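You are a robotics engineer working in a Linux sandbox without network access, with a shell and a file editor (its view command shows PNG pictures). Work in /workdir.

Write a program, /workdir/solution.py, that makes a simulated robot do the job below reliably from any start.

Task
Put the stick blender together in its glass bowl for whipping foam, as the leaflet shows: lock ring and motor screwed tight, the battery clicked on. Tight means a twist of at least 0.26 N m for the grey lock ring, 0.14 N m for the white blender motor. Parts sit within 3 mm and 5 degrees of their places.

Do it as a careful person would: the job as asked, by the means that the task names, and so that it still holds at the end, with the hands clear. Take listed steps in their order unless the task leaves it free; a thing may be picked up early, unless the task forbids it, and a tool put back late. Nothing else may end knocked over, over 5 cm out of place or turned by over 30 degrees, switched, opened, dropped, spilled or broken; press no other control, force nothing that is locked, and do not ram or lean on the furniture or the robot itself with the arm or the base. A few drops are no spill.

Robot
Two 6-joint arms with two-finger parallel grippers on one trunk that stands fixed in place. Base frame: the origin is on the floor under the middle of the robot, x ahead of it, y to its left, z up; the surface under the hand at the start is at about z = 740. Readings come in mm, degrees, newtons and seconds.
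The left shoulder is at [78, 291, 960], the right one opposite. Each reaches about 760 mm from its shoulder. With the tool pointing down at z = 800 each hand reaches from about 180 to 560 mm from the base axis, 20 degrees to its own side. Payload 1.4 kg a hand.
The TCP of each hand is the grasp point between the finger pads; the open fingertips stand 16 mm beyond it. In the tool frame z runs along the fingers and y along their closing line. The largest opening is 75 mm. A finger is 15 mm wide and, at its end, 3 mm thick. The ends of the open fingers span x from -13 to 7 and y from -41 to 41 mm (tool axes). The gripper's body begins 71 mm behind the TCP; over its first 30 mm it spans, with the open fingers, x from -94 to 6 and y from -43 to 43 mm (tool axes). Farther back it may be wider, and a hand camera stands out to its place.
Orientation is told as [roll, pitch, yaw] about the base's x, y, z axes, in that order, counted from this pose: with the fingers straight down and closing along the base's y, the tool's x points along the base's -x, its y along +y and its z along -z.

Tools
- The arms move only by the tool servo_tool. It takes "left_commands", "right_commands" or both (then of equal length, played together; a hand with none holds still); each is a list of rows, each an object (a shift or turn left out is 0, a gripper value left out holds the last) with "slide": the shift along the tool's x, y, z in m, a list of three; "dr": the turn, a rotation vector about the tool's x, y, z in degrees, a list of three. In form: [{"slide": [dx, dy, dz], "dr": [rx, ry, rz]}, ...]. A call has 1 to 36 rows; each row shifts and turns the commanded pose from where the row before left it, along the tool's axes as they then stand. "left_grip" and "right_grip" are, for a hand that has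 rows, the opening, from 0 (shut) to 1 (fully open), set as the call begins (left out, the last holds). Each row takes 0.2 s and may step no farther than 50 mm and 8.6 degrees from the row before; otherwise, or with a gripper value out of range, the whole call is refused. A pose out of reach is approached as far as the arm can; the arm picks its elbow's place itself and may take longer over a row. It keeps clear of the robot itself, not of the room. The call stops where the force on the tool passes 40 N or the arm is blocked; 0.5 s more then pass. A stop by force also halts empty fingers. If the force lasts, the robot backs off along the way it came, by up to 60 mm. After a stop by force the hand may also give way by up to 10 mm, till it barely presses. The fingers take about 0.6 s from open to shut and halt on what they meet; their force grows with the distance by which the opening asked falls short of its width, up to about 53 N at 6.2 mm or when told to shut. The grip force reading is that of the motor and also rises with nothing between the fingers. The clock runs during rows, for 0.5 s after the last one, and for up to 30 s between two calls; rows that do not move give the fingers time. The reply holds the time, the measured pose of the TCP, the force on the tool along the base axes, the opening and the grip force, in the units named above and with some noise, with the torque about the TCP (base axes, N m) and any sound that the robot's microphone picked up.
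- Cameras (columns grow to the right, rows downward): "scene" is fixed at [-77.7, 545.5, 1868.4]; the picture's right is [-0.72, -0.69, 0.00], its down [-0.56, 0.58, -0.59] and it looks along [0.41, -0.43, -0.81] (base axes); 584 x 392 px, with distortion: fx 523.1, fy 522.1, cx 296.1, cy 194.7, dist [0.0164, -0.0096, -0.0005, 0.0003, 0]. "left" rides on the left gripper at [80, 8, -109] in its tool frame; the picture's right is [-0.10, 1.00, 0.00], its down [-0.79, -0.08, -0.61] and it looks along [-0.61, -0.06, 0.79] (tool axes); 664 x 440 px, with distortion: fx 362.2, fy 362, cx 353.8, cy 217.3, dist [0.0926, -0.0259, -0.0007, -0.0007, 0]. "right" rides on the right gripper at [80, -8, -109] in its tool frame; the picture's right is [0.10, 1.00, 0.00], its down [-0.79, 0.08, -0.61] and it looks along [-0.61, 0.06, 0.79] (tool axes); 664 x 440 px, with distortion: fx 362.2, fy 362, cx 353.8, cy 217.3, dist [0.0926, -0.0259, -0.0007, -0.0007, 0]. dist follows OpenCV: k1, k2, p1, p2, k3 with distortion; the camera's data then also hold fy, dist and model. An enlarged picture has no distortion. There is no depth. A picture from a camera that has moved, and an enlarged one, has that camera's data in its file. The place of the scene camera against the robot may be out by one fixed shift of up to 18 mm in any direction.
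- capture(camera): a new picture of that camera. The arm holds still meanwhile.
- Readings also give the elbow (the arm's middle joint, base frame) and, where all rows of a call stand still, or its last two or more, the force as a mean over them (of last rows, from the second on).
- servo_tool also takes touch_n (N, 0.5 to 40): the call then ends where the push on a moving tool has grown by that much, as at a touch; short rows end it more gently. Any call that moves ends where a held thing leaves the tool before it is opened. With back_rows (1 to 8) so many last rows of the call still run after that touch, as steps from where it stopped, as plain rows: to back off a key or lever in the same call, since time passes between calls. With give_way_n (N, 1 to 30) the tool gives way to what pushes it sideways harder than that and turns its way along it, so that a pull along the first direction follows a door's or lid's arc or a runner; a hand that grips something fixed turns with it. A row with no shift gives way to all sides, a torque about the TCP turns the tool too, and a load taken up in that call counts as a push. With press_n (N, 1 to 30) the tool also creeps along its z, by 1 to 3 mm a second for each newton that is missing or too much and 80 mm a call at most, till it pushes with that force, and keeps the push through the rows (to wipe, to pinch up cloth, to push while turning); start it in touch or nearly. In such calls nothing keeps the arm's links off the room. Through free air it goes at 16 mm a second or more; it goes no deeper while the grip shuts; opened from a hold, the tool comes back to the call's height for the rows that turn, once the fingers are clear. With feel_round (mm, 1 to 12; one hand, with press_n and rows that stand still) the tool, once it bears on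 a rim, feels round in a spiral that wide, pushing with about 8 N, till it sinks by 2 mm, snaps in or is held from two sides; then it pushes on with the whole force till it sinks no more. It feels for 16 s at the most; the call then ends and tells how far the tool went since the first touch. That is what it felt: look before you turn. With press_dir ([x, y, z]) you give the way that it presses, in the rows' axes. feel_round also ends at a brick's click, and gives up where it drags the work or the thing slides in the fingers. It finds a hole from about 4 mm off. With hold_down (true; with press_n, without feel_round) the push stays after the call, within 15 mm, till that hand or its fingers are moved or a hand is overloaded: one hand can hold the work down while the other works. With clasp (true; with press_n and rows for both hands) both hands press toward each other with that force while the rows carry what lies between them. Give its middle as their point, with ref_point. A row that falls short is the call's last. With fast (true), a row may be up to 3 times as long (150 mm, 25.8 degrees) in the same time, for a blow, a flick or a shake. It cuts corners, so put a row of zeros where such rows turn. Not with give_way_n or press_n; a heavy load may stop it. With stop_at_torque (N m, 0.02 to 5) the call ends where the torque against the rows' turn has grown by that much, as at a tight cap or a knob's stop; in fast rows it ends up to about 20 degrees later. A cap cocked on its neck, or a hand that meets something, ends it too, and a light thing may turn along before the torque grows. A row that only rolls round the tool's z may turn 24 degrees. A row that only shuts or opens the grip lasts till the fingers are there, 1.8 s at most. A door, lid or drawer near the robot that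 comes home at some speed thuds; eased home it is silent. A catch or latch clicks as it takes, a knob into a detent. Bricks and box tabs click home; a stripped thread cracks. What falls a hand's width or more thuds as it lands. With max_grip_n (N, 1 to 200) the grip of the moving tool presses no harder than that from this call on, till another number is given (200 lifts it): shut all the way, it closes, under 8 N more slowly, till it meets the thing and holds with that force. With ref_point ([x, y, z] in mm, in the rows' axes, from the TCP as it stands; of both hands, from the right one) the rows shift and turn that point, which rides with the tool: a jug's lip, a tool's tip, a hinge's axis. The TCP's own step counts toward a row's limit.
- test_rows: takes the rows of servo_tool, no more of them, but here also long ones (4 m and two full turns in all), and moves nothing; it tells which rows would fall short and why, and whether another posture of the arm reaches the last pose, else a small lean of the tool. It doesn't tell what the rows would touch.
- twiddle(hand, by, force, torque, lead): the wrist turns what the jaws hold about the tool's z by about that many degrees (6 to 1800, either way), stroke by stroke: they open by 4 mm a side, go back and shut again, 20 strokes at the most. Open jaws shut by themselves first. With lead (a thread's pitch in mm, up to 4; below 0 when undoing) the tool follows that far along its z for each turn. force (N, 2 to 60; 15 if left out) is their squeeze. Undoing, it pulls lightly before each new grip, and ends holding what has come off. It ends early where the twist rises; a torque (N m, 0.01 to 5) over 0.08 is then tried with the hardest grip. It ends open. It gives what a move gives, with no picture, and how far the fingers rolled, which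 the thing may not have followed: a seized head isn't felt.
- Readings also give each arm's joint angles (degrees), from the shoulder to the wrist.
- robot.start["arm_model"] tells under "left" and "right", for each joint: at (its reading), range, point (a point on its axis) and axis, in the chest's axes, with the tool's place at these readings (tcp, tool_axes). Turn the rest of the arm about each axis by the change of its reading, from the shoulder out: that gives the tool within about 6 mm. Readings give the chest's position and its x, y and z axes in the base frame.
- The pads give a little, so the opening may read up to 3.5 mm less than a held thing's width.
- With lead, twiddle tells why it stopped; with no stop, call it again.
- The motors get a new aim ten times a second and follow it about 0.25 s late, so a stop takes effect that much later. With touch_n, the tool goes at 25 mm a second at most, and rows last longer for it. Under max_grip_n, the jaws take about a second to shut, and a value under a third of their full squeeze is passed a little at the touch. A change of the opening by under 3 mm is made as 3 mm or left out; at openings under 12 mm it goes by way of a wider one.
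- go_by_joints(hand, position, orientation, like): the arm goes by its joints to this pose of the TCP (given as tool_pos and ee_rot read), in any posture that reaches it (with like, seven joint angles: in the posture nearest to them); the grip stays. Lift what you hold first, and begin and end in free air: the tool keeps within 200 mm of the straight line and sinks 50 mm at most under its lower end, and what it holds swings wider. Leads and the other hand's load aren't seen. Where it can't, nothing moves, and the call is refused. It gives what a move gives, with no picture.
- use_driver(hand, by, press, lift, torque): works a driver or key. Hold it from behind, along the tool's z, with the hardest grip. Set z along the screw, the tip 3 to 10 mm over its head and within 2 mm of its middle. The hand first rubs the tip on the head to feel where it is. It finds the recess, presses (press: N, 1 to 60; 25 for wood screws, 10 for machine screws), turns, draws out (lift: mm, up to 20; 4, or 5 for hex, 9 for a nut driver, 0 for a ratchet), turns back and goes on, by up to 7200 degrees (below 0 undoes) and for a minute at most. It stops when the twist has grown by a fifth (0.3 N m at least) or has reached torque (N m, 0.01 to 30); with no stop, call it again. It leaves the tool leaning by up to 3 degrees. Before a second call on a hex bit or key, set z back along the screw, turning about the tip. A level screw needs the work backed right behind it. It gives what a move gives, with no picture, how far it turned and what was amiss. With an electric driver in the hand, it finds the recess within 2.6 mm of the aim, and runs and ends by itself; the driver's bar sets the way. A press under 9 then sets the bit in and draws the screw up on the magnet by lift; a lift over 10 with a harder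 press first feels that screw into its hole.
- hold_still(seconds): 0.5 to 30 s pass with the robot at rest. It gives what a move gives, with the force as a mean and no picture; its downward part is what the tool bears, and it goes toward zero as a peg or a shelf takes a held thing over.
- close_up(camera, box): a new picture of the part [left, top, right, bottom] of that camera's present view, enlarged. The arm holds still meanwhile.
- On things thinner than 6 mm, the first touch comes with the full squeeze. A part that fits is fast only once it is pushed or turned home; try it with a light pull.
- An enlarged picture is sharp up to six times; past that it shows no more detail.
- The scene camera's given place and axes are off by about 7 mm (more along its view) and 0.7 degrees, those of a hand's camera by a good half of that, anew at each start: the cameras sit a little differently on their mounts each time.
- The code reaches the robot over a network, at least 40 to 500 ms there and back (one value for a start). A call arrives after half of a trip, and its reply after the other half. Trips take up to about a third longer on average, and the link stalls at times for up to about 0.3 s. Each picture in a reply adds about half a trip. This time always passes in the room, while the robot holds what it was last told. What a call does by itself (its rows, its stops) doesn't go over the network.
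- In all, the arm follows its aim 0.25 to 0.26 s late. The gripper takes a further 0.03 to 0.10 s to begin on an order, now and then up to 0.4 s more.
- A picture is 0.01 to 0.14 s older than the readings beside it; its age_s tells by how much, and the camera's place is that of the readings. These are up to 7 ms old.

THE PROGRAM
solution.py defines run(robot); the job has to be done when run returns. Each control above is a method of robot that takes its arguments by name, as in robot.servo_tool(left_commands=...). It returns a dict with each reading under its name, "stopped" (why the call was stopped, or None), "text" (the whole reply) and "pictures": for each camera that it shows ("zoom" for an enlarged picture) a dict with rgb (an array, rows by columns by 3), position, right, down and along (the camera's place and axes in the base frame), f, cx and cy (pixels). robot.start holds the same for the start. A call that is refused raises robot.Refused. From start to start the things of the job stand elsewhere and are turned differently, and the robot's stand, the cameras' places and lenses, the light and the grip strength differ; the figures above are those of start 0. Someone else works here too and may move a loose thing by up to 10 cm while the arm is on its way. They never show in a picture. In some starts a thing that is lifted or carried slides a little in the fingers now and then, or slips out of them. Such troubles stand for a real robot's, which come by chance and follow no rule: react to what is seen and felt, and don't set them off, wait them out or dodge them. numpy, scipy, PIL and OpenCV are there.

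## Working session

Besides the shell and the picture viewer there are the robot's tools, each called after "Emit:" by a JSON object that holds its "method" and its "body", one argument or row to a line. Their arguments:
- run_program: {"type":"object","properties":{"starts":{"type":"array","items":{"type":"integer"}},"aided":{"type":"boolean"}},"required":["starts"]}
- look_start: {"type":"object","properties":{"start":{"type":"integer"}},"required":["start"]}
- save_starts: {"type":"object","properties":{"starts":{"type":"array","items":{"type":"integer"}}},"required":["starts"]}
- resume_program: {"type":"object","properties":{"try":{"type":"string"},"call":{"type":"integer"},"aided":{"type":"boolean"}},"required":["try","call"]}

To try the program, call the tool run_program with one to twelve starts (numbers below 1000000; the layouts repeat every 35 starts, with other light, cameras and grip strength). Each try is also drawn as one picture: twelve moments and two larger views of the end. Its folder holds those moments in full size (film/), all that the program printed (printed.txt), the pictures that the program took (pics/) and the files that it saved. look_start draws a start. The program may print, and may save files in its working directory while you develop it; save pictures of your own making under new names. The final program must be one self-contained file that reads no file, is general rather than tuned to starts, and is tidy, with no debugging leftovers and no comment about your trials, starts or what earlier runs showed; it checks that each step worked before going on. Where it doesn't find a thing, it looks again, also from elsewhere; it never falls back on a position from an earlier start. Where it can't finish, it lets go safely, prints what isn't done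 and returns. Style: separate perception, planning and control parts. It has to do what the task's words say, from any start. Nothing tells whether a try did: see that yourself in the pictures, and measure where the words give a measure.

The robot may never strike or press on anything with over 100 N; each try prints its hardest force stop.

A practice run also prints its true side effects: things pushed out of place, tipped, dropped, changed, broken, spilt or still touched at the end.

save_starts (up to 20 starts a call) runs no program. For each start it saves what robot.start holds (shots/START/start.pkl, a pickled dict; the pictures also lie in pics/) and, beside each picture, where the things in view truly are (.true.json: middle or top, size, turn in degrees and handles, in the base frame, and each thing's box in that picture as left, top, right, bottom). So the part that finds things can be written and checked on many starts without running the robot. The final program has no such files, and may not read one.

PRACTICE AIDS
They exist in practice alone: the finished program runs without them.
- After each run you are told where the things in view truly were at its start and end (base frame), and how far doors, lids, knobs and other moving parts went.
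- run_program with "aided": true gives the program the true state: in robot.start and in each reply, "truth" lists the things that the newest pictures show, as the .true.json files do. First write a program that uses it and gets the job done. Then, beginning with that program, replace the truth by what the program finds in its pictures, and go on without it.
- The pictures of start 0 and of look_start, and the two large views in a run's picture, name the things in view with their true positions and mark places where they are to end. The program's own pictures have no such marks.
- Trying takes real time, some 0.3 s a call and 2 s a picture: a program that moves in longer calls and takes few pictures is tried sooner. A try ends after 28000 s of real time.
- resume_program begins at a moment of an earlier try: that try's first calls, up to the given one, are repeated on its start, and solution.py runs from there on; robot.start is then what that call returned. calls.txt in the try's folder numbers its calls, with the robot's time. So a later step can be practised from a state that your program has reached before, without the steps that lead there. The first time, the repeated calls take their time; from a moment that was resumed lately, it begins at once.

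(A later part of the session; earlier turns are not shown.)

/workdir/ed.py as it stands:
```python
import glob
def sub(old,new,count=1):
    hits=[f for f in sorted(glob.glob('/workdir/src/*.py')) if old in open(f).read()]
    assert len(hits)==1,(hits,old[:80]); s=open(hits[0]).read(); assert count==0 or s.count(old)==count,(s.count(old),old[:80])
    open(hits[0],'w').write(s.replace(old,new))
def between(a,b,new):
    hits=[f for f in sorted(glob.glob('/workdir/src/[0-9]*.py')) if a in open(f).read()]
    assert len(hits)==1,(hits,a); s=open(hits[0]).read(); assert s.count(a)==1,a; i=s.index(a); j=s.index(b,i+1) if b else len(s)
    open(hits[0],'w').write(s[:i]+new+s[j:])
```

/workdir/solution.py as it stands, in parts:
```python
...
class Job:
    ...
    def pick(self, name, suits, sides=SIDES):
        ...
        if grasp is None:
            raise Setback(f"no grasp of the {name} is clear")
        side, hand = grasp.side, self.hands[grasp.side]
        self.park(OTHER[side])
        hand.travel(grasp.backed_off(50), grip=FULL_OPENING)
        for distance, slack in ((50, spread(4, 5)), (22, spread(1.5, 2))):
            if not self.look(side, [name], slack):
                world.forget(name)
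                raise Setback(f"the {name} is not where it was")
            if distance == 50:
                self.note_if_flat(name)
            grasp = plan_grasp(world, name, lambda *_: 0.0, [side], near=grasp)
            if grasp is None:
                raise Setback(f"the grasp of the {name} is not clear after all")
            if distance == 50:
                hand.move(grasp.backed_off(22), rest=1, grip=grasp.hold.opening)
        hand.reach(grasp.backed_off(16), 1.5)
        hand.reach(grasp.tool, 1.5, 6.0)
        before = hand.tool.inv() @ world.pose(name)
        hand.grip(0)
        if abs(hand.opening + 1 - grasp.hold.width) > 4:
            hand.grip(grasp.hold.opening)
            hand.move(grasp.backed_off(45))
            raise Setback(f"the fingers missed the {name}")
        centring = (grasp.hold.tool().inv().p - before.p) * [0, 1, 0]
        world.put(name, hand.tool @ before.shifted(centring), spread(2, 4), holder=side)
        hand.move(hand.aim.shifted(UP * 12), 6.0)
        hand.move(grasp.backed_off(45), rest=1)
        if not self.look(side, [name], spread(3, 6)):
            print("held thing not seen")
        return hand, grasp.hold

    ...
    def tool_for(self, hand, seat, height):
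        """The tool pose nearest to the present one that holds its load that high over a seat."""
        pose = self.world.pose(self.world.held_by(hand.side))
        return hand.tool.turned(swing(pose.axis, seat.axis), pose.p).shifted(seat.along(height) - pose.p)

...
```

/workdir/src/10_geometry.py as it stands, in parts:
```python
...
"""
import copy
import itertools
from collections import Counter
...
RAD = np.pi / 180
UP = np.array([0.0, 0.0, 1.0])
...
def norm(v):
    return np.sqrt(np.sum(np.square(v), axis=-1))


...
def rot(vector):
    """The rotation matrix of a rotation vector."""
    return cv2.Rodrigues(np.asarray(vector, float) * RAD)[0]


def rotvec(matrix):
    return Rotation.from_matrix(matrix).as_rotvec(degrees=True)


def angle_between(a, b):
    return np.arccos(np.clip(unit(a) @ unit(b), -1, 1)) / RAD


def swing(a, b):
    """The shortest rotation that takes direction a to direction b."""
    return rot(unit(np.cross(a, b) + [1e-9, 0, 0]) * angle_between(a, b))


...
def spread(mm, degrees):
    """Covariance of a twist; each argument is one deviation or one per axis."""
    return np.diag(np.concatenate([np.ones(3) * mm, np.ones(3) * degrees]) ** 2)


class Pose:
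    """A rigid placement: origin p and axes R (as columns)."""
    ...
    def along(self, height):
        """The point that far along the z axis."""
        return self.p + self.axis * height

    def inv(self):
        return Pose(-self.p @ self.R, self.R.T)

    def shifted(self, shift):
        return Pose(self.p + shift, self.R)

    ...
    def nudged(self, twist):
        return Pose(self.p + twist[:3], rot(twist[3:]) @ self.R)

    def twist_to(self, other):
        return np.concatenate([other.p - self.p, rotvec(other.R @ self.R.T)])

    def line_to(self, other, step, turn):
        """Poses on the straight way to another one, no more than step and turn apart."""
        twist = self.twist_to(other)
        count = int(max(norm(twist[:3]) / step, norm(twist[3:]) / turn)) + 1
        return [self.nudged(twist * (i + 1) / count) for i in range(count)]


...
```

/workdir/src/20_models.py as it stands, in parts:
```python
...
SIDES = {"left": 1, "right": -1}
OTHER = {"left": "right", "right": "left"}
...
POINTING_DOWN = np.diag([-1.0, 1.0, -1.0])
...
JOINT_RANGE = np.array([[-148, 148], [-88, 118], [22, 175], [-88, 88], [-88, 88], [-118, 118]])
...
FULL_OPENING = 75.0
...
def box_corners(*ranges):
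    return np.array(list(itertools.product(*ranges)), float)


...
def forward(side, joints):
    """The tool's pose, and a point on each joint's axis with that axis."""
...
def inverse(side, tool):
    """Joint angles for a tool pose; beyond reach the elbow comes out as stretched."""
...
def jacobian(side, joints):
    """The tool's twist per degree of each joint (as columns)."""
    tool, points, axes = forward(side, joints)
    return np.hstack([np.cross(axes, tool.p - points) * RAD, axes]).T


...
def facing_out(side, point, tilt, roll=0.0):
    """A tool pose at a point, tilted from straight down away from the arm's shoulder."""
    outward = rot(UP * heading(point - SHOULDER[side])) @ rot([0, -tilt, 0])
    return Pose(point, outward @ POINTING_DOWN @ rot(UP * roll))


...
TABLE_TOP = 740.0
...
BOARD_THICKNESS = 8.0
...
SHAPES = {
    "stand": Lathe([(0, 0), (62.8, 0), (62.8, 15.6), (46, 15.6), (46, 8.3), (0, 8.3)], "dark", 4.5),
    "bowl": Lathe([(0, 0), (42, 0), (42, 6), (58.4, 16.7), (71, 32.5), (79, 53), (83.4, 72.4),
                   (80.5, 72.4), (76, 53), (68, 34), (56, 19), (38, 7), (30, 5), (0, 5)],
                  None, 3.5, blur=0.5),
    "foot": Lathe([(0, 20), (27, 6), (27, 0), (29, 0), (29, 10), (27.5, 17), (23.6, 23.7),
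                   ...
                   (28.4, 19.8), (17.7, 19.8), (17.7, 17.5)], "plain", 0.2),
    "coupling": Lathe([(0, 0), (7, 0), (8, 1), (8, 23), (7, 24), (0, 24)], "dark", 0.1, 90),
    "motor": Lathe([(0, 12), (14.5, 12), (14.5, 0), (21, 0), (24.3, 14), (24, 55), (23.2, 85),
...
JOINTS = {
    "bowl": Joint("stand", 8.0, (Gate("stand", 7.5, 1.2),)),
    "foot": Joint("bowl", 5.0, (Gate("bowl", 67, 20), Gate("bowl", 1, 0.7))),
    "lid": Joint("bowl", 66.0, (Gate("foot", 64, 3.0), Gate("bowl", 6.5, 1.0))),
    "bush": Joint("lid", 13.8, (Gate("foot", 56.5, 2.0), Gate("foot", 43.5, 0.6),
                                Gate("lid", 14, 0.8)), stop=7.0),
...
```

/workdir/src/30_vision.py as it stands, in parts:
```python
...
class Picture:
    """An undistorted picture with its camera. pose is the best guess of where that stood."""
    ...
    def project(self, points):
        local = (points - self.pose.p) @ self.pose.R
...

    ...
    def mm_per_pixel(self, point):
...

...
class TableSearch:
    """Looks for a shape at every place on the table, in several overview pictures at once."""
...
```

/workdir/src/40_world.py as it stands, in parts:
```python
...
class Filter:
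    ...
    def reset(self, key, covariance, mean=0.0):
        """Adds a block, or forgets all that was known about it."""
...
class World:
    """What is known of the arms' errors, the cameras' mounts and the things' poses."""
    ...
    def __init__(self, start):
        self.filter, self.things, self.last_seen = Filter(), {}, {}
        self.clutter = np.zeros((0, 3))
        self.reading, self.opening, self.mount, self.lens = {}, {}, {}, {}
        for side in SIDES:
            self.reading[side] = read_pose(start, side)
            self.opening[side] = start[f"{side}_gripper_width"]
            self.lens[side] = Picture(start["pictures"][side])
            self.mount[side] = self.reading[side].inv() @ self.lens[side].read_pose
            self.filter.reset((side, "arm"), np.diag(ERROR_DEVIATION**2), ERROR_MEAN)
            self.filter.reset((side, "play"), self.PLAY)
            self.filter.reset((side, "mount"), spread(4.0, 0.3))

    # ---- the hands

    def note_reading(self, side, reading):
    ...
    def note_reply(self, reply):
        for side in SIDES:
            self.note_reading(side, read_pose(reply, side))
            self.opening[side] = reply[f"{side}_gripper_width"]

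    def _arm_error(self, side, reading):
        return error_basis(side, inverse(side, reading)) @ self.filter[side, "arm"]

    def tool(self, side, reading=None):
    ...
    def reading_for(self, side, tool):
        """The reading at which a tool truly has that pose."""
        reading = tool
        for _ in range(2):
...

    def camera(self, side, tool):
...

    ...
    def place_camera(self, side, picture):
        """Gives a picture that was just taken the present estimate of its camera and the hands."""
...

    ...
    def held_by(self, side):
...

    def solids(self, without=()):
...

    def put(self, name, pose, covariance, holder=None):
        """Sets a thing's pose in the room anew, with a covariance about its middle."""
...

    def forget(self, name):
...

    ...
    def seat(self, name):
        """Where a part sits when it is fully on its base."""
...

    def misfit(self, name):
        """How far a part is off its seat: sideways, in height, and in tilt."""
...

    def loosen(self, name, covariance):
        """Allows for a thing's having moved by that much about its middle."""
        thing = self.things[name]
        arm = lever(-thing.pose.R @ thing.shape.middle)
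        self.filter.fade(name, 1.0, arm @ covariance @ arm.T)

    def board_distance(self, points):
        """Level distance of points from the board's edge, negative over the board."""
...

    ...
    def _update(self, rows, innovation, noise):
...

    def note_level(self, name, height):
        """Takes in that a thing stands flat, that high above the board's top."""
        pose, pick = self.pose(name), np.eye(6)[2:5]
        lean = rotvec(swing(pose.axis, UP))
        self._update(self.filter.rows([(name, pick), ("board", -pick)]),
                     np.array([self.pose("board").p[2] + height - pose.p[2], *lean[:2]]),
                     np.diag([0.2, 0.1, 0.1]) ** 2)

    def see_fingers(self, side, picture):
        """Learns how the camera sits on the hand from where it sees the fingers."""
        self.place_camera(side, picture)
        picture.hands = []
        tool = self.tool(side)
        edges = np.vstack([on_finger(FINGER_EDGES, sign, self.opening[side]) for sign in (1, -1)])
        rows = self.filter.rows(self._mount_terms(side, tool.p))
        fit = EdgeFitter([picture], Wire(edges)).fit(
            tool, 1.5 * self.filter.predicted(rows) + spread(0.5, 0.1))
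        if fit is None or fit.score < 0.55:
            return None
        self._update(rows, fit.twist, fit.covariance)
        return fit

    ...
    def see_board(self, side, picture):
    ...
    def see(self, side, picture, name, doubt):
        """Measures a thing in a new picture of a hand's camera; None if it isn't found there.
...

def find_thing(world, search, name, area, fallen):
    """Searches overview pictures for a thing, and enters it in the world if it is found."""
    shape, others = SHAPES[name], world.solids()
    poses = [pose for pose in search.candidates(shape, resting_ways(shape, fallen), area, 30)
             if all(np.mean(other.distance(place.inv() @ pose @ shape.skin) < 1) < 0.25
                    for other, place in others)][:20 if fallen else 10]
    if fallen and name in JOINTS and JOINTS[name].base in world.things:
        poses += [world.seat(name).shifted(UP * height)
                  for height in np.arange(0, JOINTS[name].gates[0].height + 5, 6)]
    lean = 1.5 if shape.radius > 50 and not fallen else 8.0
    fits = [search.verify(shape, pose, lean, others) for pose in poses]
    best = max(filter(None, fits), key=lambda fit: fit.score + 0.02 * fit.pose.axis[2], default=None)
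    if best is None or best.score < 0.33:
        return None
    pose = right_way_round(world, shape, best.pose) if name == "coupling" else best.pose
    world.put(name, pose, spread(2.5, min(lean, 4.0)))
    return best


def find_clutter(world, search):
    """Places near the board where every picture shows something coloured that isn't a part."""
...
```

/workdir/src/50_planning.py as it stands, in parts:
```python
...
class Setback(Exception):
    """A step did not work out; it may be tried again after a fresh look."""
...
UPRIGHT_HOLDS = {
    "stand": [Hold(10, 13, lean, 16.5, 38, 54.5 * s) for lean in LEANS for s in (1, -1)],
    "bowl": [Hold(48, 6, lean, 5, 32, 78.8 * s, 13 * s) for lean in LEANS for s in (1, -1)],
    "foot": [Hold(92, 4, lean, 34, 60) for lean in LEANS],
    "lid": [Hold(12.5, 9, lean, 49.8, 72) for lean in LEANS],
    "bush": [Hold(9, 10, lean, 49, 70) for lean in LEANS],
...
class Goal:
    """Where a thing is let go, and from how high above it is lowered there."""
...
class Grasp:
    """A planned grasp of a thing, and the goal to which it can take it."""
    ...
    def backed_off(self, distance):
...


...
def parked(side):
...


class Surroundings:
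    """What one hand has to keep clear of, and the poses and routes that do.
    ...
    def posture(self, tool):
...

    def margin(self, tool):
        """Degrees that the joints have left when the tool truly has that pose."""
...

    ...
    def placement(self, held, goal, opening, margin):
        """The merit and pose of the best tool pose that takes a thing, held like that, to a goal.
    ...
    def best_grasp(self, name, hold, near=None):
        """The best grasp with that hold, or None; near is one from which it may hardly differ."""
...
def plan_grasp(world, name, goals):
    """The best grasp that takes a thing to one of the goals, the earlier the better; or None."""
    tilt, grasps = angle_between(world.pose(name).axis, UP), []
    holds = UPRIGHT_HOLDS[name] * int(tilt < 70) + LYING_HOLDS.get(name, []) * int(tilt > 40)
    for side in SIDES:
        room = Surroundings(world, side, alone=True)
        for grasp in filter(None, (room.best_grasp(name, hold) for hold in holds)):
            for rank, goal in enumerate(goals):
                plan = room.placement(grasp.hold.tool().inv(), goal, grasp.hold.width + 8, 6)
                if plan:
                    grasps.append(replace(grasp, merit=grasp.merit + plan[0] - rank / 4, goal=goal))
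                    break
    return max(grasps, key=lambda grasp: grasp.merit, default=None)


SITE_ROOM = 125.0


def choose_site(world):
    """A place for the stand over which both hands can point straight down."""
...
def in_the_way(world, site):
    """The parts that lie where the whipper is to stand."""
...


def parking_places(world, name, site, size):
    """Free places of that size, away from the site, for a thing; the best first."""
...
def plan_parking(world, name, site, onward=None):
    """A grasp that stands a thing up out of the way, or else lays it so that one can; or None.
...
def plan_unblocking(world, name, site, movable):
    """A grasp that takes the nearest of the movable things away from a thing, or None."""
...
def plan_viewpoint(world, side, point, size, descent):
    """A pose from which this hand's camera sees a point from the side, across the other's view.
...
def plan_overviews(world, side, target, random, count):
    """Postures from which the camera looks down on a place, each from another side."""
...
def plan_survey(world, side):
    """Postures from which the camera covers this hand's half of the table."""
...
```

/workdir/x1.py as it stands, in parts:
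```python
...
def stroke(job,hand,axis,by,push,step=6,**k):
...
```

```bash
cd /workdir
cat > src/60_control.py <<'EOF'
# ======================================================================================
# Control: the hands
# ======================================================================================

class Hand:
    """Moves one arm and takes its pictures, keeping the world's estimate up to date.

    Poses are true poses of the tool. The command runs ahead of the wanted posture by what the
    joints' friction holds back (lead), what loads bend them (give) and what was left over (trim).
    """

    FRICTION = np.array([0.03, 0.28, 0.1, 0.5, 0.55, 0.55])
    STIFFNESS = np.array([170.0, 170.0, 170.0, 10.0, 10.0, 10.0]) * RAD

    def __init__(self, robot, world, side):
        self.robot, self.world, self.side = robot, world, side
        self.reply, self.grasp = robot.start, None
        self._lose_command()

    # ---- readings

    @property
    def tool(self):
        return self.world.tool(self.side)

    @property
    def aim(self):
        """The pose that the tool was last meant to take."""
        return self.world.tool(self.side, forward(self.side, self.wanted)[0]).nudged(self._play)

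    @property
    def _play(self):
        return self.world.filter[self.side, "play"]

    @property
    def joints(self):
        return inverse(self.side, self.world.reading[self.side])

    @property
    def opening(self):
        return self.world.opening[self.side]

    @property
    def load(self):
        return self.world.held_by(self.side)

    @property
    def push(self):
        """The force with which the tool bears down."""
        return self.reply.get(f"{self.side}_mean force", self.reply[f"{self.side}_ft_force"])[2]

    @property
    def twist(self):
        """The torque with which the tool turns clockwise, as seen from above."""
        return self.reply[f"{self.side}_moment"][2]

    # ---- commands

    def _call(self, tool, **arguments):
        """Calls one of the robot's tools; tells whether it ran to its end."""
        try:
            self.reply = getattr(self.robot, tool)(**arguments)
        except self.robot.Refused:
            return False
        self.world.note_reply(self.reply)
        return not self.reply["stopped"] and "out of reach" not in self.reply["text"]

    def _lose_command(self):
        """After a stop the commanded pose is only known to lie near the reading."""
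        self.command, self.wanted, self.exact = self.world.reading[self.side], self.joints, False
        self.lead, self.trim, self.wrench = np.zeros((3, 6))

    def _restate_command(self):
        turn = Rotation.from_matrix(self.command.R @ POINTING_DOWN.T).as_euler("xyz", degrees=True)
        self.exact = self._call("go_by_joints", hand=self.side, position=self.command.p.tolist(),
                                orientation=turn.tolist(),
                                like=list(self.reply[f"{self.side}_joint angles"]))

    def _send(self, commands, grip=None, **options):
        """Sends commanded poses as rows; a stop or a lost load is a setback."""
        if not self.exact:
            self._restate_command()
        if grip is not None:
            options[f"{self.side}_grip"] = float(np.clip(grip / FULL_OPENING, 0, 1))
        for first in range(0, len(commands), 36):
            rows = []
            for command in commands[first:first + 36]:
                step = self.command.inv() @ command
                slide, turn = step.p.round(1), rotvec(step.R).round(1)
                self.command = self.command @ Pose(slide, rot(turn))
                rows.append({"slide": (slide / 1000).tolist(), "dr": turn.tolist()})
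            finished = self._call("servo_tool", **{f"{self.side}_commands": rows}, **options)
            if not finished:
                self._lose_command()
            self._check_load()
            if not finished:
                raise Setback(f"the {self.side} hand was stopped")

    def _check_load(self):
        name = self.load
        if name and self.opening < 0.4 * self.grasp.hold.width:
            self.world.forget(name)
            raise Setback(f"the {name} slipped out of the hand")

    def _give(self, joints, wrench):
        motion = jacobian(self.side, joints)
        return (motion[:3].T @ wrench[:3] / (1000 * RAD) + motion[3:].T @ wrench[3:]) / self.STIFFNESS

    def _bearing(self):
        """The force and moment with which the hand bears what it holds."""
        if not self.load:
            return np.zeros(6)
        force, arm = UP * SHAPES[self.load].weight, self.world.middle(self.load) - self.tool.p
        return np.concatenate([force, np.cross(arm, force) / 1000])

    def _follow(self, postures, push=None, rest=0, **options):
        """Goes through postures; with push, it bears down that hard instead of bearing its load."""
        goal = self._bearing() if push is None else np.concatenate([-UP * push, np.zeros(3)])
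        commands = [self.command]
        for joints, wrench in zip(postures, np.linspace(self.wrench, goal, len(postures) + 1)[1:]):
            self.lead = np.clip(self.lead + 1.5 * (joints - self.wanted), -self.FRICTION, self.FRICTION)
            self.wanted = joints
            aim = joints + self.lead + self.trim + self._give(joints, wrench)
            aim = np.clip(aim, *(JOINT_RANGE + [1, -1]).T)
            commands += commands[-1].line_to(forward(self.side, aim)[0], 48, 8.4)
        self.wrench = goal
        self._send(commands[1:] + commands[-1:] * rest, **options)

    # ---- moves

    def _posture(self, tool):
        """The posture for a true pose near the present one."""
        return inverse(self.side, self.world.reading_for(self.side, tool.nudged(-self._play)))

    def travel(self, goal, grip=None):
        """Goes to a pose, or a posture, round whatever is in the way."""
        room = Surroundings(self.world, self.side)
        joints = room.posture(goal) if isinstance(goal, Pose) else goal
        route = room.route(joints, max(self.opening, grip or 0))
        self.trim[:] = 0
        self._follow(route, rest=1, grip=grip)

    @property
    def is_parked(self):
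        return abs(self.joints - parked(self.side)).max() < 4

    def park(self):
        if not self.is_parked:
            self.travel(parked(self.side))

    def move(self, tool, step=10.0, **options):
        """Goes straight to a pose."""
        self._follow([self._posture(pose) for pose in self.aim.line_to(tool, step, 7.0)], **options)

    def rise(self, height):
        """Goes straight up by that much, or as far as the arm reaches."""
        room = Surroundings(self.world, self.side)
        while height > 5 and room.margin(self.aim.shifted(UP * height)) < 2:
            height -= 5
        self.move(self.aim.shifted(UP * height), 8.0)

    def settle(self, tool, within, tries=4):
        """Comes down on a pose again and again, trimming the command by what it misses."""
        for _ in range(tries):
            miss = self.tool.twist_to(self.aim)
            motion, change = jacobian(self.side, self.joints), self.wanted - self.joints
            change[3:] *= abs(change[3:]) > 0.7
            change[:3] = np.linalg.solve(motion[:3, :3], miss[:3] - motion[:3, 3:] @ change[3:])
            gain = np.interp(norm(miss[:3]), [0.5, 3], [0.4, 0.85])
            self.trim += gain * change / max(1, abs(change).max() / 3)
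            self.trim /= max(1, norm(motion[:3] @ self.trim) / 16)
            miss = self.tool.twist_to(tool)
            if norm(miss[:3] * [1, 1, 0.5]) < within and norm(miss[3:]) < 1.5:
                return
            self.peck(tool)

    def peck(self, tool, depth=0.0, **options):
        """Rises a little over a pose and comes down on it, or that far beyond."""
        heights = [4.0, *np.linspace(4.0, -depth, int((4 + depth) / 2.5) + 2)]
        self._follow([self._posture(tool.shifted(UP * height)) for height in heights], **options)

    def reach(self, tool, within, step=10.0, **options):
        self.move(tool, step, **options)
        self.settle(tool, within)

    def press(self, force):
        """Bears down on what the tool touches until the reading shows that force."""
        for _ in range(5):
            lack = force - self.push
            if abs(lack) < 2.5:
                return
            push = np.clip(0.45 * lack - self.wrench[2], 0, force)
            self._follow([self.wanted] * 2, push=push, rest=2)

    def turn(self, angle, step):
        """Turns clockwise about the vertical through the tool, bearing down as before."""
        aim, angles = self.aim, np.linspace(0, angle, int(abs(angle) / step) + 2)[1:]
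        self._follow([self._posture(aim.turned(rot(-UP * a), aim.p)) for a in angles],
                     push=-self.wrench[2], rest=2)

    def relax(self):
        """Stops pushing and bearing, and stays where it is once the arm has sprung back."""
        spring = 1 + 0.25 * max(self.push, 0)
        self.wanted, self.lead = self.joints, np.zeros(6)
        self._follow([self._posture(self.tool.shifted(UP * spring))], push=0.0)

    def grip(self, opening):
        self._send([self.command], grip=opening)

    # ---- the camera

    def picture(self, box=None):
        if box is None:
            reply = self.robot.capture(camera=self.side)
        else:
            reply = self.robot.close_up(camera=self.side, box=[float(edge) for edge in box])
        picture = Picture(reply["pictures"][self.side if box is None else "zoom"])
        self.world.place_camera(self.side, picture)
        return picture

    def picture_of(self, points, margin):
        """An enlarged picture of the part of the view that shows those points."""
        lens = self.world.lens[self.side]
        self.world.place_camera(self.side, lens)
        pixels = np.clip(lens.project(points), 0, lens.size)
        low, high = pixels.min(axis=0), pixels.max(axis=0)
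        border = 2 * margin / lens.mm_per_pixel(points.mean(axis=0))
        share = max(((high - low + border) / lens.size).max(), 0.3)
        if share > 0.9:
            return self.picture()
        half = lens.size * share / 2
        middle = np.clip((low + high) / 2, half, lens.size - half)
        return self.picture([*(middle - half), *(middle + half)])


EOF
cat > src/70_task.py <<'EOF'
# ======================================================================================
# Control: looking, handling, and the job
# ======================================================================================

class Lookout:
    """Takes the hands' cameras to where they see the things."""

    TABLE_AREA = ((200, -550), (800, 550))
    WIDE_AREA = ((120, -700), (820, 700))
    SEARCH_ORDER = ("stand", "lid", "bowl", "bush", "battery", "ring", "motor", "foot", "coupling")

    def __init__(self, world, hands):
        self.world, self.hands = world, hands
        self.random = np.random.default_rng(0)
        self.surveyed = False

    def look(self, side, names, doubt, points=None):
        """Measures things in one picture; gives the set of those that were found."""
        world = self.world
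        if points is None:
            points = np.vstack([world.pose(name) @ SHAPES[name].skin for name in names])
        picture = self.hands[side].picture_of(points, 6 + 1.5 * doubt**2)
        return {name for name in names if world.see(side, picture, name, doubt)}

    def look_at_joint(self, sides, name, guide, doubt):
        """Measures a part together with one that it goes on, where the two meet."""
        size = max(SHAPES[name].radius, SHAPES[guide].radius if guide == "bowl" else 25)
        zone = self.world.pose(name).p + 0.75 * box_corners((-size, size), (-size, size), (-30, 30))
        names = [name] if (name, guide) == ("lid", "bowl") else [name, guide]
        found = [self.look(side, names, doubt, None if name == "foot" else zone) for side in sides]
        return len(set().union(*found)) == len(names)

    def watch(self, side, name, height, descent=0.0):
        """Goes to where the camera sees that height over a part's seat; tells whether it could."""
        size = 95 if name == "stand" or "bowl" in (name, JOINTS[name].base) else 65
        place = self.world.seat(name) if name in JOINTS else self.world.pose(name)
        pose = plan_viewpoint(self.world, side, place.along(height), size, descent)
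        if pose:
            self.hands[side].travel(pose, grip=FULL_OPENING)
        return pose is not None

    def _calibrate(self):
        for side, hand in self.hands.items():
            for opening in (FULL_OPENING, 15):
                hand.grip(opening)
                self.world.see_fingers(side, hand.picture([160, 110, 550, 370]))

    def _overview(self, side, postures):
        hand, shots = self.hands[side], []
        for joints in postures:
            hand.travel(joints, grip=0)
            picture = hand.picture()
            self.world.see_board(side, picture)
            shots.append((side, picture, self.world.reading[side]))
        hand.park()
        return shots

    def _overviews_of(self, place, count):
        target = np.array([*place[:2], TABLE_TOP])
        return [shot for side in SIDES for shot in self._overview(
            side, plan_overviews(self.world, side, target, self.random, count))]

    def _missing(self):
        return [name for name in self.SEARCH_ORDER if name not in self.world.things]

    def find_missing(self):
        """Finds the things whose places aren't known: near where they were, then everywhere."""
        world, shots = self.world, []
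        for name in filter(world.last_seen.__contains__, self._missing()):
            place = world.last_seen[name][:2]
            shots += self._overviews_of(place, 3)
            find_thing(world, search_in(world, shots), name, (place - 150, place + 150), sure=True)
        if not self._missing():
            return
        if self.surveyed:
            for y in (-250, 0, 250):
                shots += self._overviews_of([self.random.uniform(250, 550), y], 1)
        else:
            self._calibrate()
        for side in SIDES:
            shots += self._overview(side, plan_survey(world, side))
        search = search_in(world, shots)
        for name in self._missing():
            find_thing(world, search, name, self.WIDE_AREA if self.surveyed else self.TABLE_AREA)
        if not self.surveyed:
            world.clutter, self.surveyed = find_clutter(world, search), True
        if self._missing():
            raise Setback(f"the {self._missing()[0]} is nowhere to be seen")


class Mover:
    """Picks things up, carries them and sets them down."""

    def __init__(self, world, hands, lookout):
        self.world, self.hands, self.lookout = world, hands, lookout

    def _corrected(self, grasp, doubt):
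        """The grasp, adjusted to a new look at its thing."""
        name = grasp.name
        if not self.lookout.look(grasp.side, [name], doubt):
            self.world.forget(name)
            raise Setback(f"the {name} is not where it was")
        self.world.note_if_flat(name)
        grasp = Surroundings(self.world, grasp.side).best_grasp(name, grasp.hold, near=grasp)
        if grasp is None:
            raise Setback(f"there is no room to grasp the {name}")
        return grasp

    def take(self, grasp):
        """Closes a hand on a thing, looking at it on the way; gives that hand."""
        world, name, hold, hand = self.world, grasp.name, grasp.hold, self.hands[grasp.side]
        world.failures[grasp.side, hold] += 1
        self.hands[OTHER[grasp.side]].park()
        hand.travel(grasp.backed_off(45), grip=FULL_OPENING)
        planned, grasp = grasp, self._corrected(grasp, 4)
        if norm(grasp.tool.p - planned.tool.p) > 10:
            hand.travel(grasp.backed_off(45))
            grasp = self._corrected(grasp, 3)
        hand.move(grasp.backed_off(24), rest=1, grip=hold.opening)
        grasp = self._corrected(grasp, 2)
        hand.reach(grasp.backed_off(16), 1.5)
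        hand.reach(grasp.tool, 1.5, 6.0)
        held = hand.tool.inv() @ world.pose(name)
        if norm(hand.tool.p - grasp.tool.p) < 5:
            hand.grip(0)
        if abs(hand.opening + 1 - hold.width) > 4:
            hand.grip(hold.opening)
            hand.move(grasp.backed_off(45))
            world.forget(name)
            raise Setback(f"the fingers missed the {name}")
        centring = (hold.tool().inv().p - held.p) * [0, 1, 0]
        world.put(name, hand.tool @ held.shifted(centring), spread(2, 4), holder=grasp.side)
        world.failures[grasp.side, hold] -= 1
        hand.grasp = grasp
        return hand

    def lift(self, hand):
        hand.move(hand.aim.shifted(UP * 12), 6.0)
        hand.move(hand.grasp.backed_off(45), rest=1)
        self.lookout.look(hand.side, [hand.load], 3)

    def _placement(self, hand, goal):
        held, opening = self.world.things[hand.load].pose, hand.grasp.hold.width + 8
        return Surroundings(self.world, hand.side).placement(held, goal, opening, 3)

    def carry_over(self, hand, goal):
        plan = self._placement(hand, goal)
        if plan is None:
            self.world.failures[hand.side, hand.grasp.hold] += 1
            raise Setback(f"the {hand.load} can't be set down as it is held")
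        hand.travel(plan[1].shifted(UP * goal.rise))

    def release(self, hand):
        name = hand.load
        hand.relax()
        self.world.put(name, self.world.pose(name), spread(1.5, 2))
        hand.grip(min(hand.grasp.hold.width + 14, FULL_OPENING))
        hand.rise(60)

    def set_down(self, hand, goal):
        """Carries a thing to a place on the table and leaves it there."""
        world, name = self.world, hand.load
        self.carry_over(hand, goal)
        self.lookout.look(hand.side, [name], 3)
        hand.reach(tool_for(world, name, goal.pose, 8), within=2)
        hand.move(tool_for(world, name, goal.pose, 0), 3.0)
        hand.move(hand.aim, push=2, rest=3)
        self.release(hand)
        if not self.lookout.look(hand.side, [name], 4):
            world.forget(name)
            raise Setback(f"the {name} did not stay where it was set down")
        world.note_if_flat(name)

    def shift(self, grasp):
        hand = self.take(grasp)
        self.lift(hand)
        self.set_down(hand, grasp.goal)

    def _put_away(self, hand, site):
        """Stands what a hand holds on a free place, or else returns it to where it was taken."""
        world, name = self.world, hand.load
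        if world.is_threaded(name):
            hand.rise(JOINTS[name].gates[0].height + 15 - world.misfit(name)[1])
        for place in parking_places(world, name, site, SHAPES[name].radius):
            if self._placement(hand, Goal(Pose(place))):
                self.set_down(hand, Goal(Pose(place)))
                return
        hand.travel(hand.grasp.backed_off(45))
        hand.move(hand.grasp.backed_off(3), 5.0)
        self.release(hand)

    def withdraw(self, site):
        """Empties and parks both hands."""
        for hand in sorted(self.hands.values(), key=lambda hand: bool(hand.load)):
            if hand.load:
                self._put_away(hand, site)
            elif not hand.is_parked:
                hand.relax()
                if 3 < hand.opening < FULL_OPENING - 5:
                    hand.grip(hand.opening + 12)
                hand.rise(45)
            hand.park()


class Job:
    """Takes the leaflet's steps in turn, checking each one and trying again where it failed."""

    TRIES = 7
    PECKS = 10
    SPARE_TWIST = 1.4

    def __init__(self, robot):
        self.world = World(robot.start)
        self.hands = {side: Hand(robot, self.world, side) for side in SIDES}
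        self.lookout = Lookout(self.world, self.hands)
        self.mover = Mover(self.world, self.hands, self.lookout)
        self.site, self.done, self.todo = None, [], [("place", "stand")]
        for name, joint in JOINTS.items():
            self.todo += [("mount", name), ("screw", name)] if joint.thread else [("mount", name)]

    # ---- making room

    def _loose_things(self):
        return [name for action, name in self.todo if action != "screw"]

    def _prepared_grasp(self, name, goal):
        """A grasp that takes a thing to a goal, once it or its neighbours have been moved for it."""
        for _ in range(4):
            grasp = (plan_grasp(self.world, name, [goal])
                     or plan_parking(self.world, name, self.site, goal)
                     or plan_unblocking(self.world, name, self.site, self._loose_things()))
            if grasp is None:
                break
            if grasp.goal is goal:
                return grasp
            self.mover.shift(grasp)
        self.world.forget(name)
        raise Setback(f"no hand can get at the {name}")

    def place(self, name):
        """Clears a site within reach of both hands and sets the stand on it."""
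        world = self.world
        self.site = choose_site(world)
        for _ in JOINTS:
            blockers = in_the_way(world, self.site)
            plans = itertools.chain((plan_parking(world, b, self.site) for b in blockers),
                                    (plan_unblocking(world, b, self.site, JOINTS) for b in blockers))
            grasp = next(filter(None, plans), None)
            if grasp is None:
                break
            self.mover.shift(grasp)
        if blockers:
            world.forget(blockers[0])
            raise Setback(f"the {blockers[0]} can't be moved out of the way")
        if norm(world.pose(name).p - self.site) > 10:
            self.mover.shift(self._prepared_grasp(name, Goal(Pose(self.site))))

    # ---- putting a part on

    def _pass_gate(self, hand, gate, watchers):
        """Lines the held part up over a narrow place and tries it until it is seen to go in."""
        world, name = self.world, hand.load
        depth = min(4.0, gate.height - JOINTS[name].stop)
        for peck in range(self.PECKS):
            hand.move(tool_for(world, name, gate_axis(world, name, gate), 4), 4.0)
            if gate.play > 5:
                return
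            self.lookout.look_at_joint(watchers, name, gate.guide, 3)
            aside = rot(UP * 137.5 * peck) @ [0.25 * max(peck - 2, 0), 0, 0]
            above = tool_for(world, name, gate_axis(world, name, gate).shifted(aside), 3)
            hand.settle(above, gate.play, 6)
            hand.peck(above, 3 + depth, rest=2)
            self.lookout.look_at_joint(watchers[:1], name, gate.guide, 2)
            if depth < 3 or world.misfit(name)[1] < gate.height - 1.5:
                return
        raise Setback(f"the {name} does not go on")

    def _press_home(self, hand, watchers):
        """Presses the held part on, harder and harder, until it snaps or is seen to be flush."""
        world, name, joint = self.world, hand.load, JOINTS[hand.load]
        for _ in range(4):
            for force in (12, 19, 26, 33):
                if not world.snapped:
                    with contextlib.suppress(Setback):
                        hand.press(force)
            if not hand.load:
                break
            self.lookout.look_at_joint(watchers, name, joint.base, 3)
            if world.snapped or world.misfit(name)[1] < 2:
                return
            hand.relax()
            self._pass_gate(hand, joint.gates[-1], watchers)
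        raise Setback(f"the {name} does not snap on")

    def mount(self, name):
        """Fetches a part and lowers it onto its seat, while the other hand's camera watches."""
        world, joint = self.world, JOINTS[name]
        if world.is_threaded(name) and self._inspect(name):
            return
        goal = Goal(world.seat(name).shifted(UP * joint.stop), joint.gates[0].height + 20 - joint.stop)
        hand = self.mover.take(self._prepared_grasp(name, goal))
        if not world.is_threaded(name):
            self.mover.lift(hand)
            self.mover.carry_over(hand, goal)
        height, world.snapped = world.misfit(name)[1], False
        gates = [gate for gate in joint.gates if gate.height < height + 1.5] or joint.gates[-1:]
        watchers = [OTHER[hand.side], hand.side]
        if not self.lookout.watch(watchers[0], name, np.mean([gate.height for gate in gates]),
                                  height - joint.stop):
            del watchers[0]
        if not self.lookout.look_at_joint(watchers, name, gates[0].guide, 3):
            raise Setback(f"the {name} is not seen over the {gates[0].guide}")
        for gate in gates:
            self._pass_gate(hand, gate, watchers)
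        hand.move(tool_for(world, name, gate_axis(world, name, gates[-1]), joint.stop - gates[-1].height),
                  2.0, push=2, rest=2)
        if joint.snaps:
            self._press_home(hand, watchers)
        self.mover.release(hand)
        world.note_dropped(name)
        self.lookout.look_at_joint(watchers, name, gates[-1].guide, 3)
        if not world.confirm_seated(name):
            raise Setback(f"the {name} does not sit right")

    def _inspect(self, name):
        """Looks at a part of the whipper with each hand in turn; tells whether it sits right."""
        world, seen = self.world, False
        self.mover.withdraw(self.site)
        for side, hand in self.hands.items():
            if self.lookout.watch(side, name, world.misfit(name)[1] + 10 if name in JOINTS else 10):
                guide = JOINTS[name].gates[-1].guide if name in JOINTS else name
                seen |= self.lookout.look_at_joint([side], name, guide, 3)
                hand.park()
        if not seen:
            world.forget(name)
            self.lookout.find_missing()
        return world.confirm_seated(name) if name in JOINTS else seen

    # ---- screwing a part tight

    def _stroke(self, hand, grasp, push):
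        """Grips, bears down and turns as far as the wrist goes; yields the twist on the way."""
        hand.turn(RUN_UP, 3.0)
        idle = np.clip(hand.twist, 0, 0.2)
        hand.settle(grasp.tool, 1.5, 2)
        hand.grip(0)
        if abs(hand.opening + 1 - grasp.hold.width) > 4:
            raise Setback(f"the fingers missed the {grasp.name}")
        for _ in range(4):
            hand.press(push)
            hand.turn(STROKE / 4, 4.0)
            yield hand.twist - idle

    def screw(self, name):
        """Turns a part until it holds the twist twice running, and checks that it went down."""
        world, thread = self.world, JOINTS[name].thread
        grasp = plan_turning(world, name, thread.proud, SIDES)
        hand, turned, firm = self.hands[grasp.side], 0.0, 0
        self.hands[OTHER[grasp.side]].park()
        hand.travel(wound_back(grasp.backed_off(40)), grip=FULL_OPENING)
        self.lookout.look(hand.side, [name], 2)
        hand.move(wound_back(plan_turning(world, name, thread.proud + 3, [hand.side]).tool), 6.0)
        while True:
            left = max(1 - turned / thread.turn, 0)
            grasp = plan_turning(world, name, thread.proud * left, [hand.side])
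            push = 12 if left > 0.25 else thread.push + (6 if turned > thread.turn + 300 else 0)
            for twist in self._stroke(hand, grasp, push):
                turned += STROKE / 4
                firm = firm + 1 if twist > self.SPARE_TWIST * thread.twist else 0
                if firm >= 2:
                    break
            hand.relax()
            hand.grip(FULL_OPENING)
            if firm >= 2 or turned > thread.turn + 700:
                break
            hand.turn(-STROKE - RUN_UP, 8.0)
        hand.rise(60)
        world.note_dropped(name, screwed=True)
        if not self._inspect(name) or firm < 2 or world.misfit(name)[1] > 2:
            raise Setback(f"the {name} does not come tight")

    # ---- the whole

    def _recover(self):
        """Frees the hands, and takes the last step back if its part no longer sits right."""
        self.mover.withdraw(self.site)
        if self.done and self.done[-1][0] != "screw" and not self._inspect(self.done[-1][1]):
            self.todo.insert(0, self.done.pop())

    def _take_step(self):
        self.lookout.find_missing()
        action, name = self.todo[0]
        getattr(self, action)(name)
        self.done.append(self.todo.pop(0))

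    def work(self):
        """Takes all steps; raises the last setback of one that fails too often."""
        tries, upset = Counter(), True
        while self.todo:
            try:
                if upset:
                    self._recover()
                self._take_step()
                upset = False
            except Setback:
                tries[self.todo[0]] += 1
                upset = True
                if tries[self.todo[0]] >= self.TRIES:
                    raise

    def finish(self):
        """Leaves both hands empty and clear, and tells what isn't done."""
        for _ in range(3):
            with contextlib.suppress(Setback):
                self.mover.withdraw(self.site)
        if self.todo:
            print("Not done:", ", ".join(f"{action} the {name}" for action, name in self.todo))


def run(robot):
    job = Job(robot)
    try:
        job.work()
    except Setback as setback:
        print(f"Giving up: {setback}.")
    finally:
        job.finish()
EOF
python3 - <<'EOF'
from ed import *
sub("import copy\n","import contextlib\nimport copy\n")
sub("""        self.clutter = np.zeros((0, 3))
""","""        self.clutter, self.failures, self.snapped = np.zeros((0, 3)), Counter(), False
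""")
sub("""            self.filter.reset((side, "mount"), spread(4.0, 0.3))
""","""            self.filter.reset((side, "mount"), spread(4.0, 0.3))
        self.put("board", Pose([560, -30, TABLE_TOP + BOARD_THICKNESS]),
                 spread([45, 70, 1.5], [0.02, 0.02, 3]))
""")
sub("""            self.opening[side] = reply[f"{side}_gripper_width"]

""","""            self.opening[side] = reply[f"{side}_gripper_width"]
        sounds = [line for line in reply["text"].splitlines() if line.startswith("heard")]
        self.snapped |= any("snap" in line for line in sounds)

""")
between("    def loosen(self, name, covariance):","    def loosen(self, name, covariance):" and "        \"\"\"Allows for a thing's having moved",'''    def is_threaded(self, name):
        """Whether a part is part of the way onto its seat, so that it can only go up or down."""
        if name not in JOINTS or JOINTS[name].base not in self.things:
            return False
        aside, height, tilt = self.misfit(name)
        return aside < 12 and -10 < height < JOINTS[name].gates[0].height + 6 and tilt < 20

    def loosen(self, name, covariance):
''')
between("    def note_level(self, name, height):","    def see_fingers",'''    def _note_level(self, name, base, height):
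        """Takes in that a thing stands flat on a base, that high above its origin."""
        pose, under, pick = self.pose(name), self.pose(base), np.eye(6)[2:5]
        lean = rotvec(swing(pose.axis, under.axis))
        self._update(self.filter.rows([(name, pick), (base, -pick)]),
                     np.array([under.p[2] + height - pose.p[2], *lean[:2]]),
                     np.diag([0.2, 0.1, 0.1]) ** 2)

    def note_if_flat(self, name):
        """Takes in that a thing stands flat on the table or the board, if it seems to."""
        pose, floor = self.pose(name), self.floor(self.pose(name).p)
        if (angle_between(pose.axis, UP) < 6 and abs(pose.p[2] - floor) < 5
                and not -8 < self.board_distance(pose.p) < SHAPES[name].radius + 6):
            self._note_level(name, "board", floor - self.pose("board").p[2])

    def note_dropped(self, name, screwed=False):
        """Expects a part that was let go over its seat to have sunk as far as it can."""
        joint = JOINTS[name]
        height = self.seat(name).p[2] + (joint.thread.proud if joint.thread and not screwed else 0)
        self.put(name, Pose([*self.pose(name).p[:2], height]),
                 spread([1.5, 1.5, 1.5 + joint.stop / 4], 1.5))

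    def confirm_seated(self, name):
        """Tells whether a part is down on its base, and takes that in if it is."""
        joint = JOINTS[name]
        aside, height, tilt = self.misfit(name)
        seated = aside < 2.6 and -3 < height < (0 if joint.snaps else joint.stop) + 2 and tilt < 3.5
        if seated and not joint.stop:
            self._note_level(name, joint.base, joint.height)
        return seated

''')
between("def find_thing(world, search, name, area, fallen):","    poses = [pose for pose in search.candidates",'''def search_in(world, shots):
    """A search in overview pictures, whose cameras are placed by all that is known by now."""
    for side, picture, reading in shots:
        tool = world.tool(side, reading)
        picture.pose, picture.hands = world.camera(side, tool), [(tool, 0.0)]
    return TableSearch([picture for _, picture, _ in shots], world.support)


def find_thing(world, search, name, area, sure=False):
    """Searches an area for a thing, and enters it in the world if it is found.

    With sure, only a clear find counts.
    """
    shape, others, fallen = SHAPES[name], world.solids(), name in world.last_seen
''')
sub("if best is None or best.score < 0.33:","if best is None or best.score < (0.55 if sure else 0.33):")
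sub("""                    grasps.append(replace(grasp, merit=grasp.merit + plan[0] - rank / 4, goal=goal))
""","""                    merit = grasp.merit + plan[0] - rank / 4 - 6 * world.failures[side, grasp.hold]
                    grasps.append(replace(grasp, merit=merit, goal=goal))
""")
sub("""SITE_ROOM = 125.0
""",'''def tool_for(world, name, goal, height):
    """The tool pose nearest to the present one that holds a thing that high over a goal."""
    pose, tool = world.pose(name), world.tool(world.things[name].holder)
    return tool.turned(swing(pose.axis, goal.axis), pose.p).shifted(goal.p + UP * height - pose.p)


def gate_axis(world, name, gate):
    """Where a part is as it enters a gate: at the gate's height, on the axis of its guide."""
    guide = world.pose(gate.guide)
    return Pose(guide.along(world.seat(name).p[2] + gate.height - guide.p[2]))


STROKE, RUN_UP = 150.0, 10.0


def wound_back(tool):
    """The pose from which the open hand runs up to the beginning of a stroke."""
    return tool.turned(rot(UP * RUN_UP), tool.p)


def plan_turning(world, name, height, sides):
    """A grasp from straight above that begins a stroke, for a part that high over its seat."""
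    hold, grasps = UPRIGHT_HOLDS[name][0], []
    pose = world.pose(name)
    point = pose.along(world.seat(name).p[2] + height + hold.tool().p[2] - pose.p[2])
    for side in sides:
        room = Surroundings(world, side, alone=True)
        tools = [facing_out(side, point, 0, roll) for roll in np.linspace(-STROKE / 2, STROKE / 2, 7)]
        grasps.append(Grasp(name, side, hold, tools[0], min(room.margin(tool) for tool in tools)))
    return max(grasps, key=lambda grasp: grasp.merit)


SITE_ROOM = 125.0
''')
EOF
grep -n "heard" runs/024_start19/*.txt | head; grep -n "def loosen" -A6 src/40*
```

```text
runs/024_start19/trace.txt:73:552    >> servo_tool None | heard: snap stops so far: 5, the hardest at 57 N
191:    def loosen(self, name, covariance):
192-        """Allows for a thing's having moved by that much about its middle."""
193-        thing = self.things[name]
194-        arm = lever(-thing.pose.R @ thing.shape.middle)
195-        self.filter.fade(name, 1.0, arm @ covariance @ arm.T)
196-
197-    def board_distance(self, points):
```

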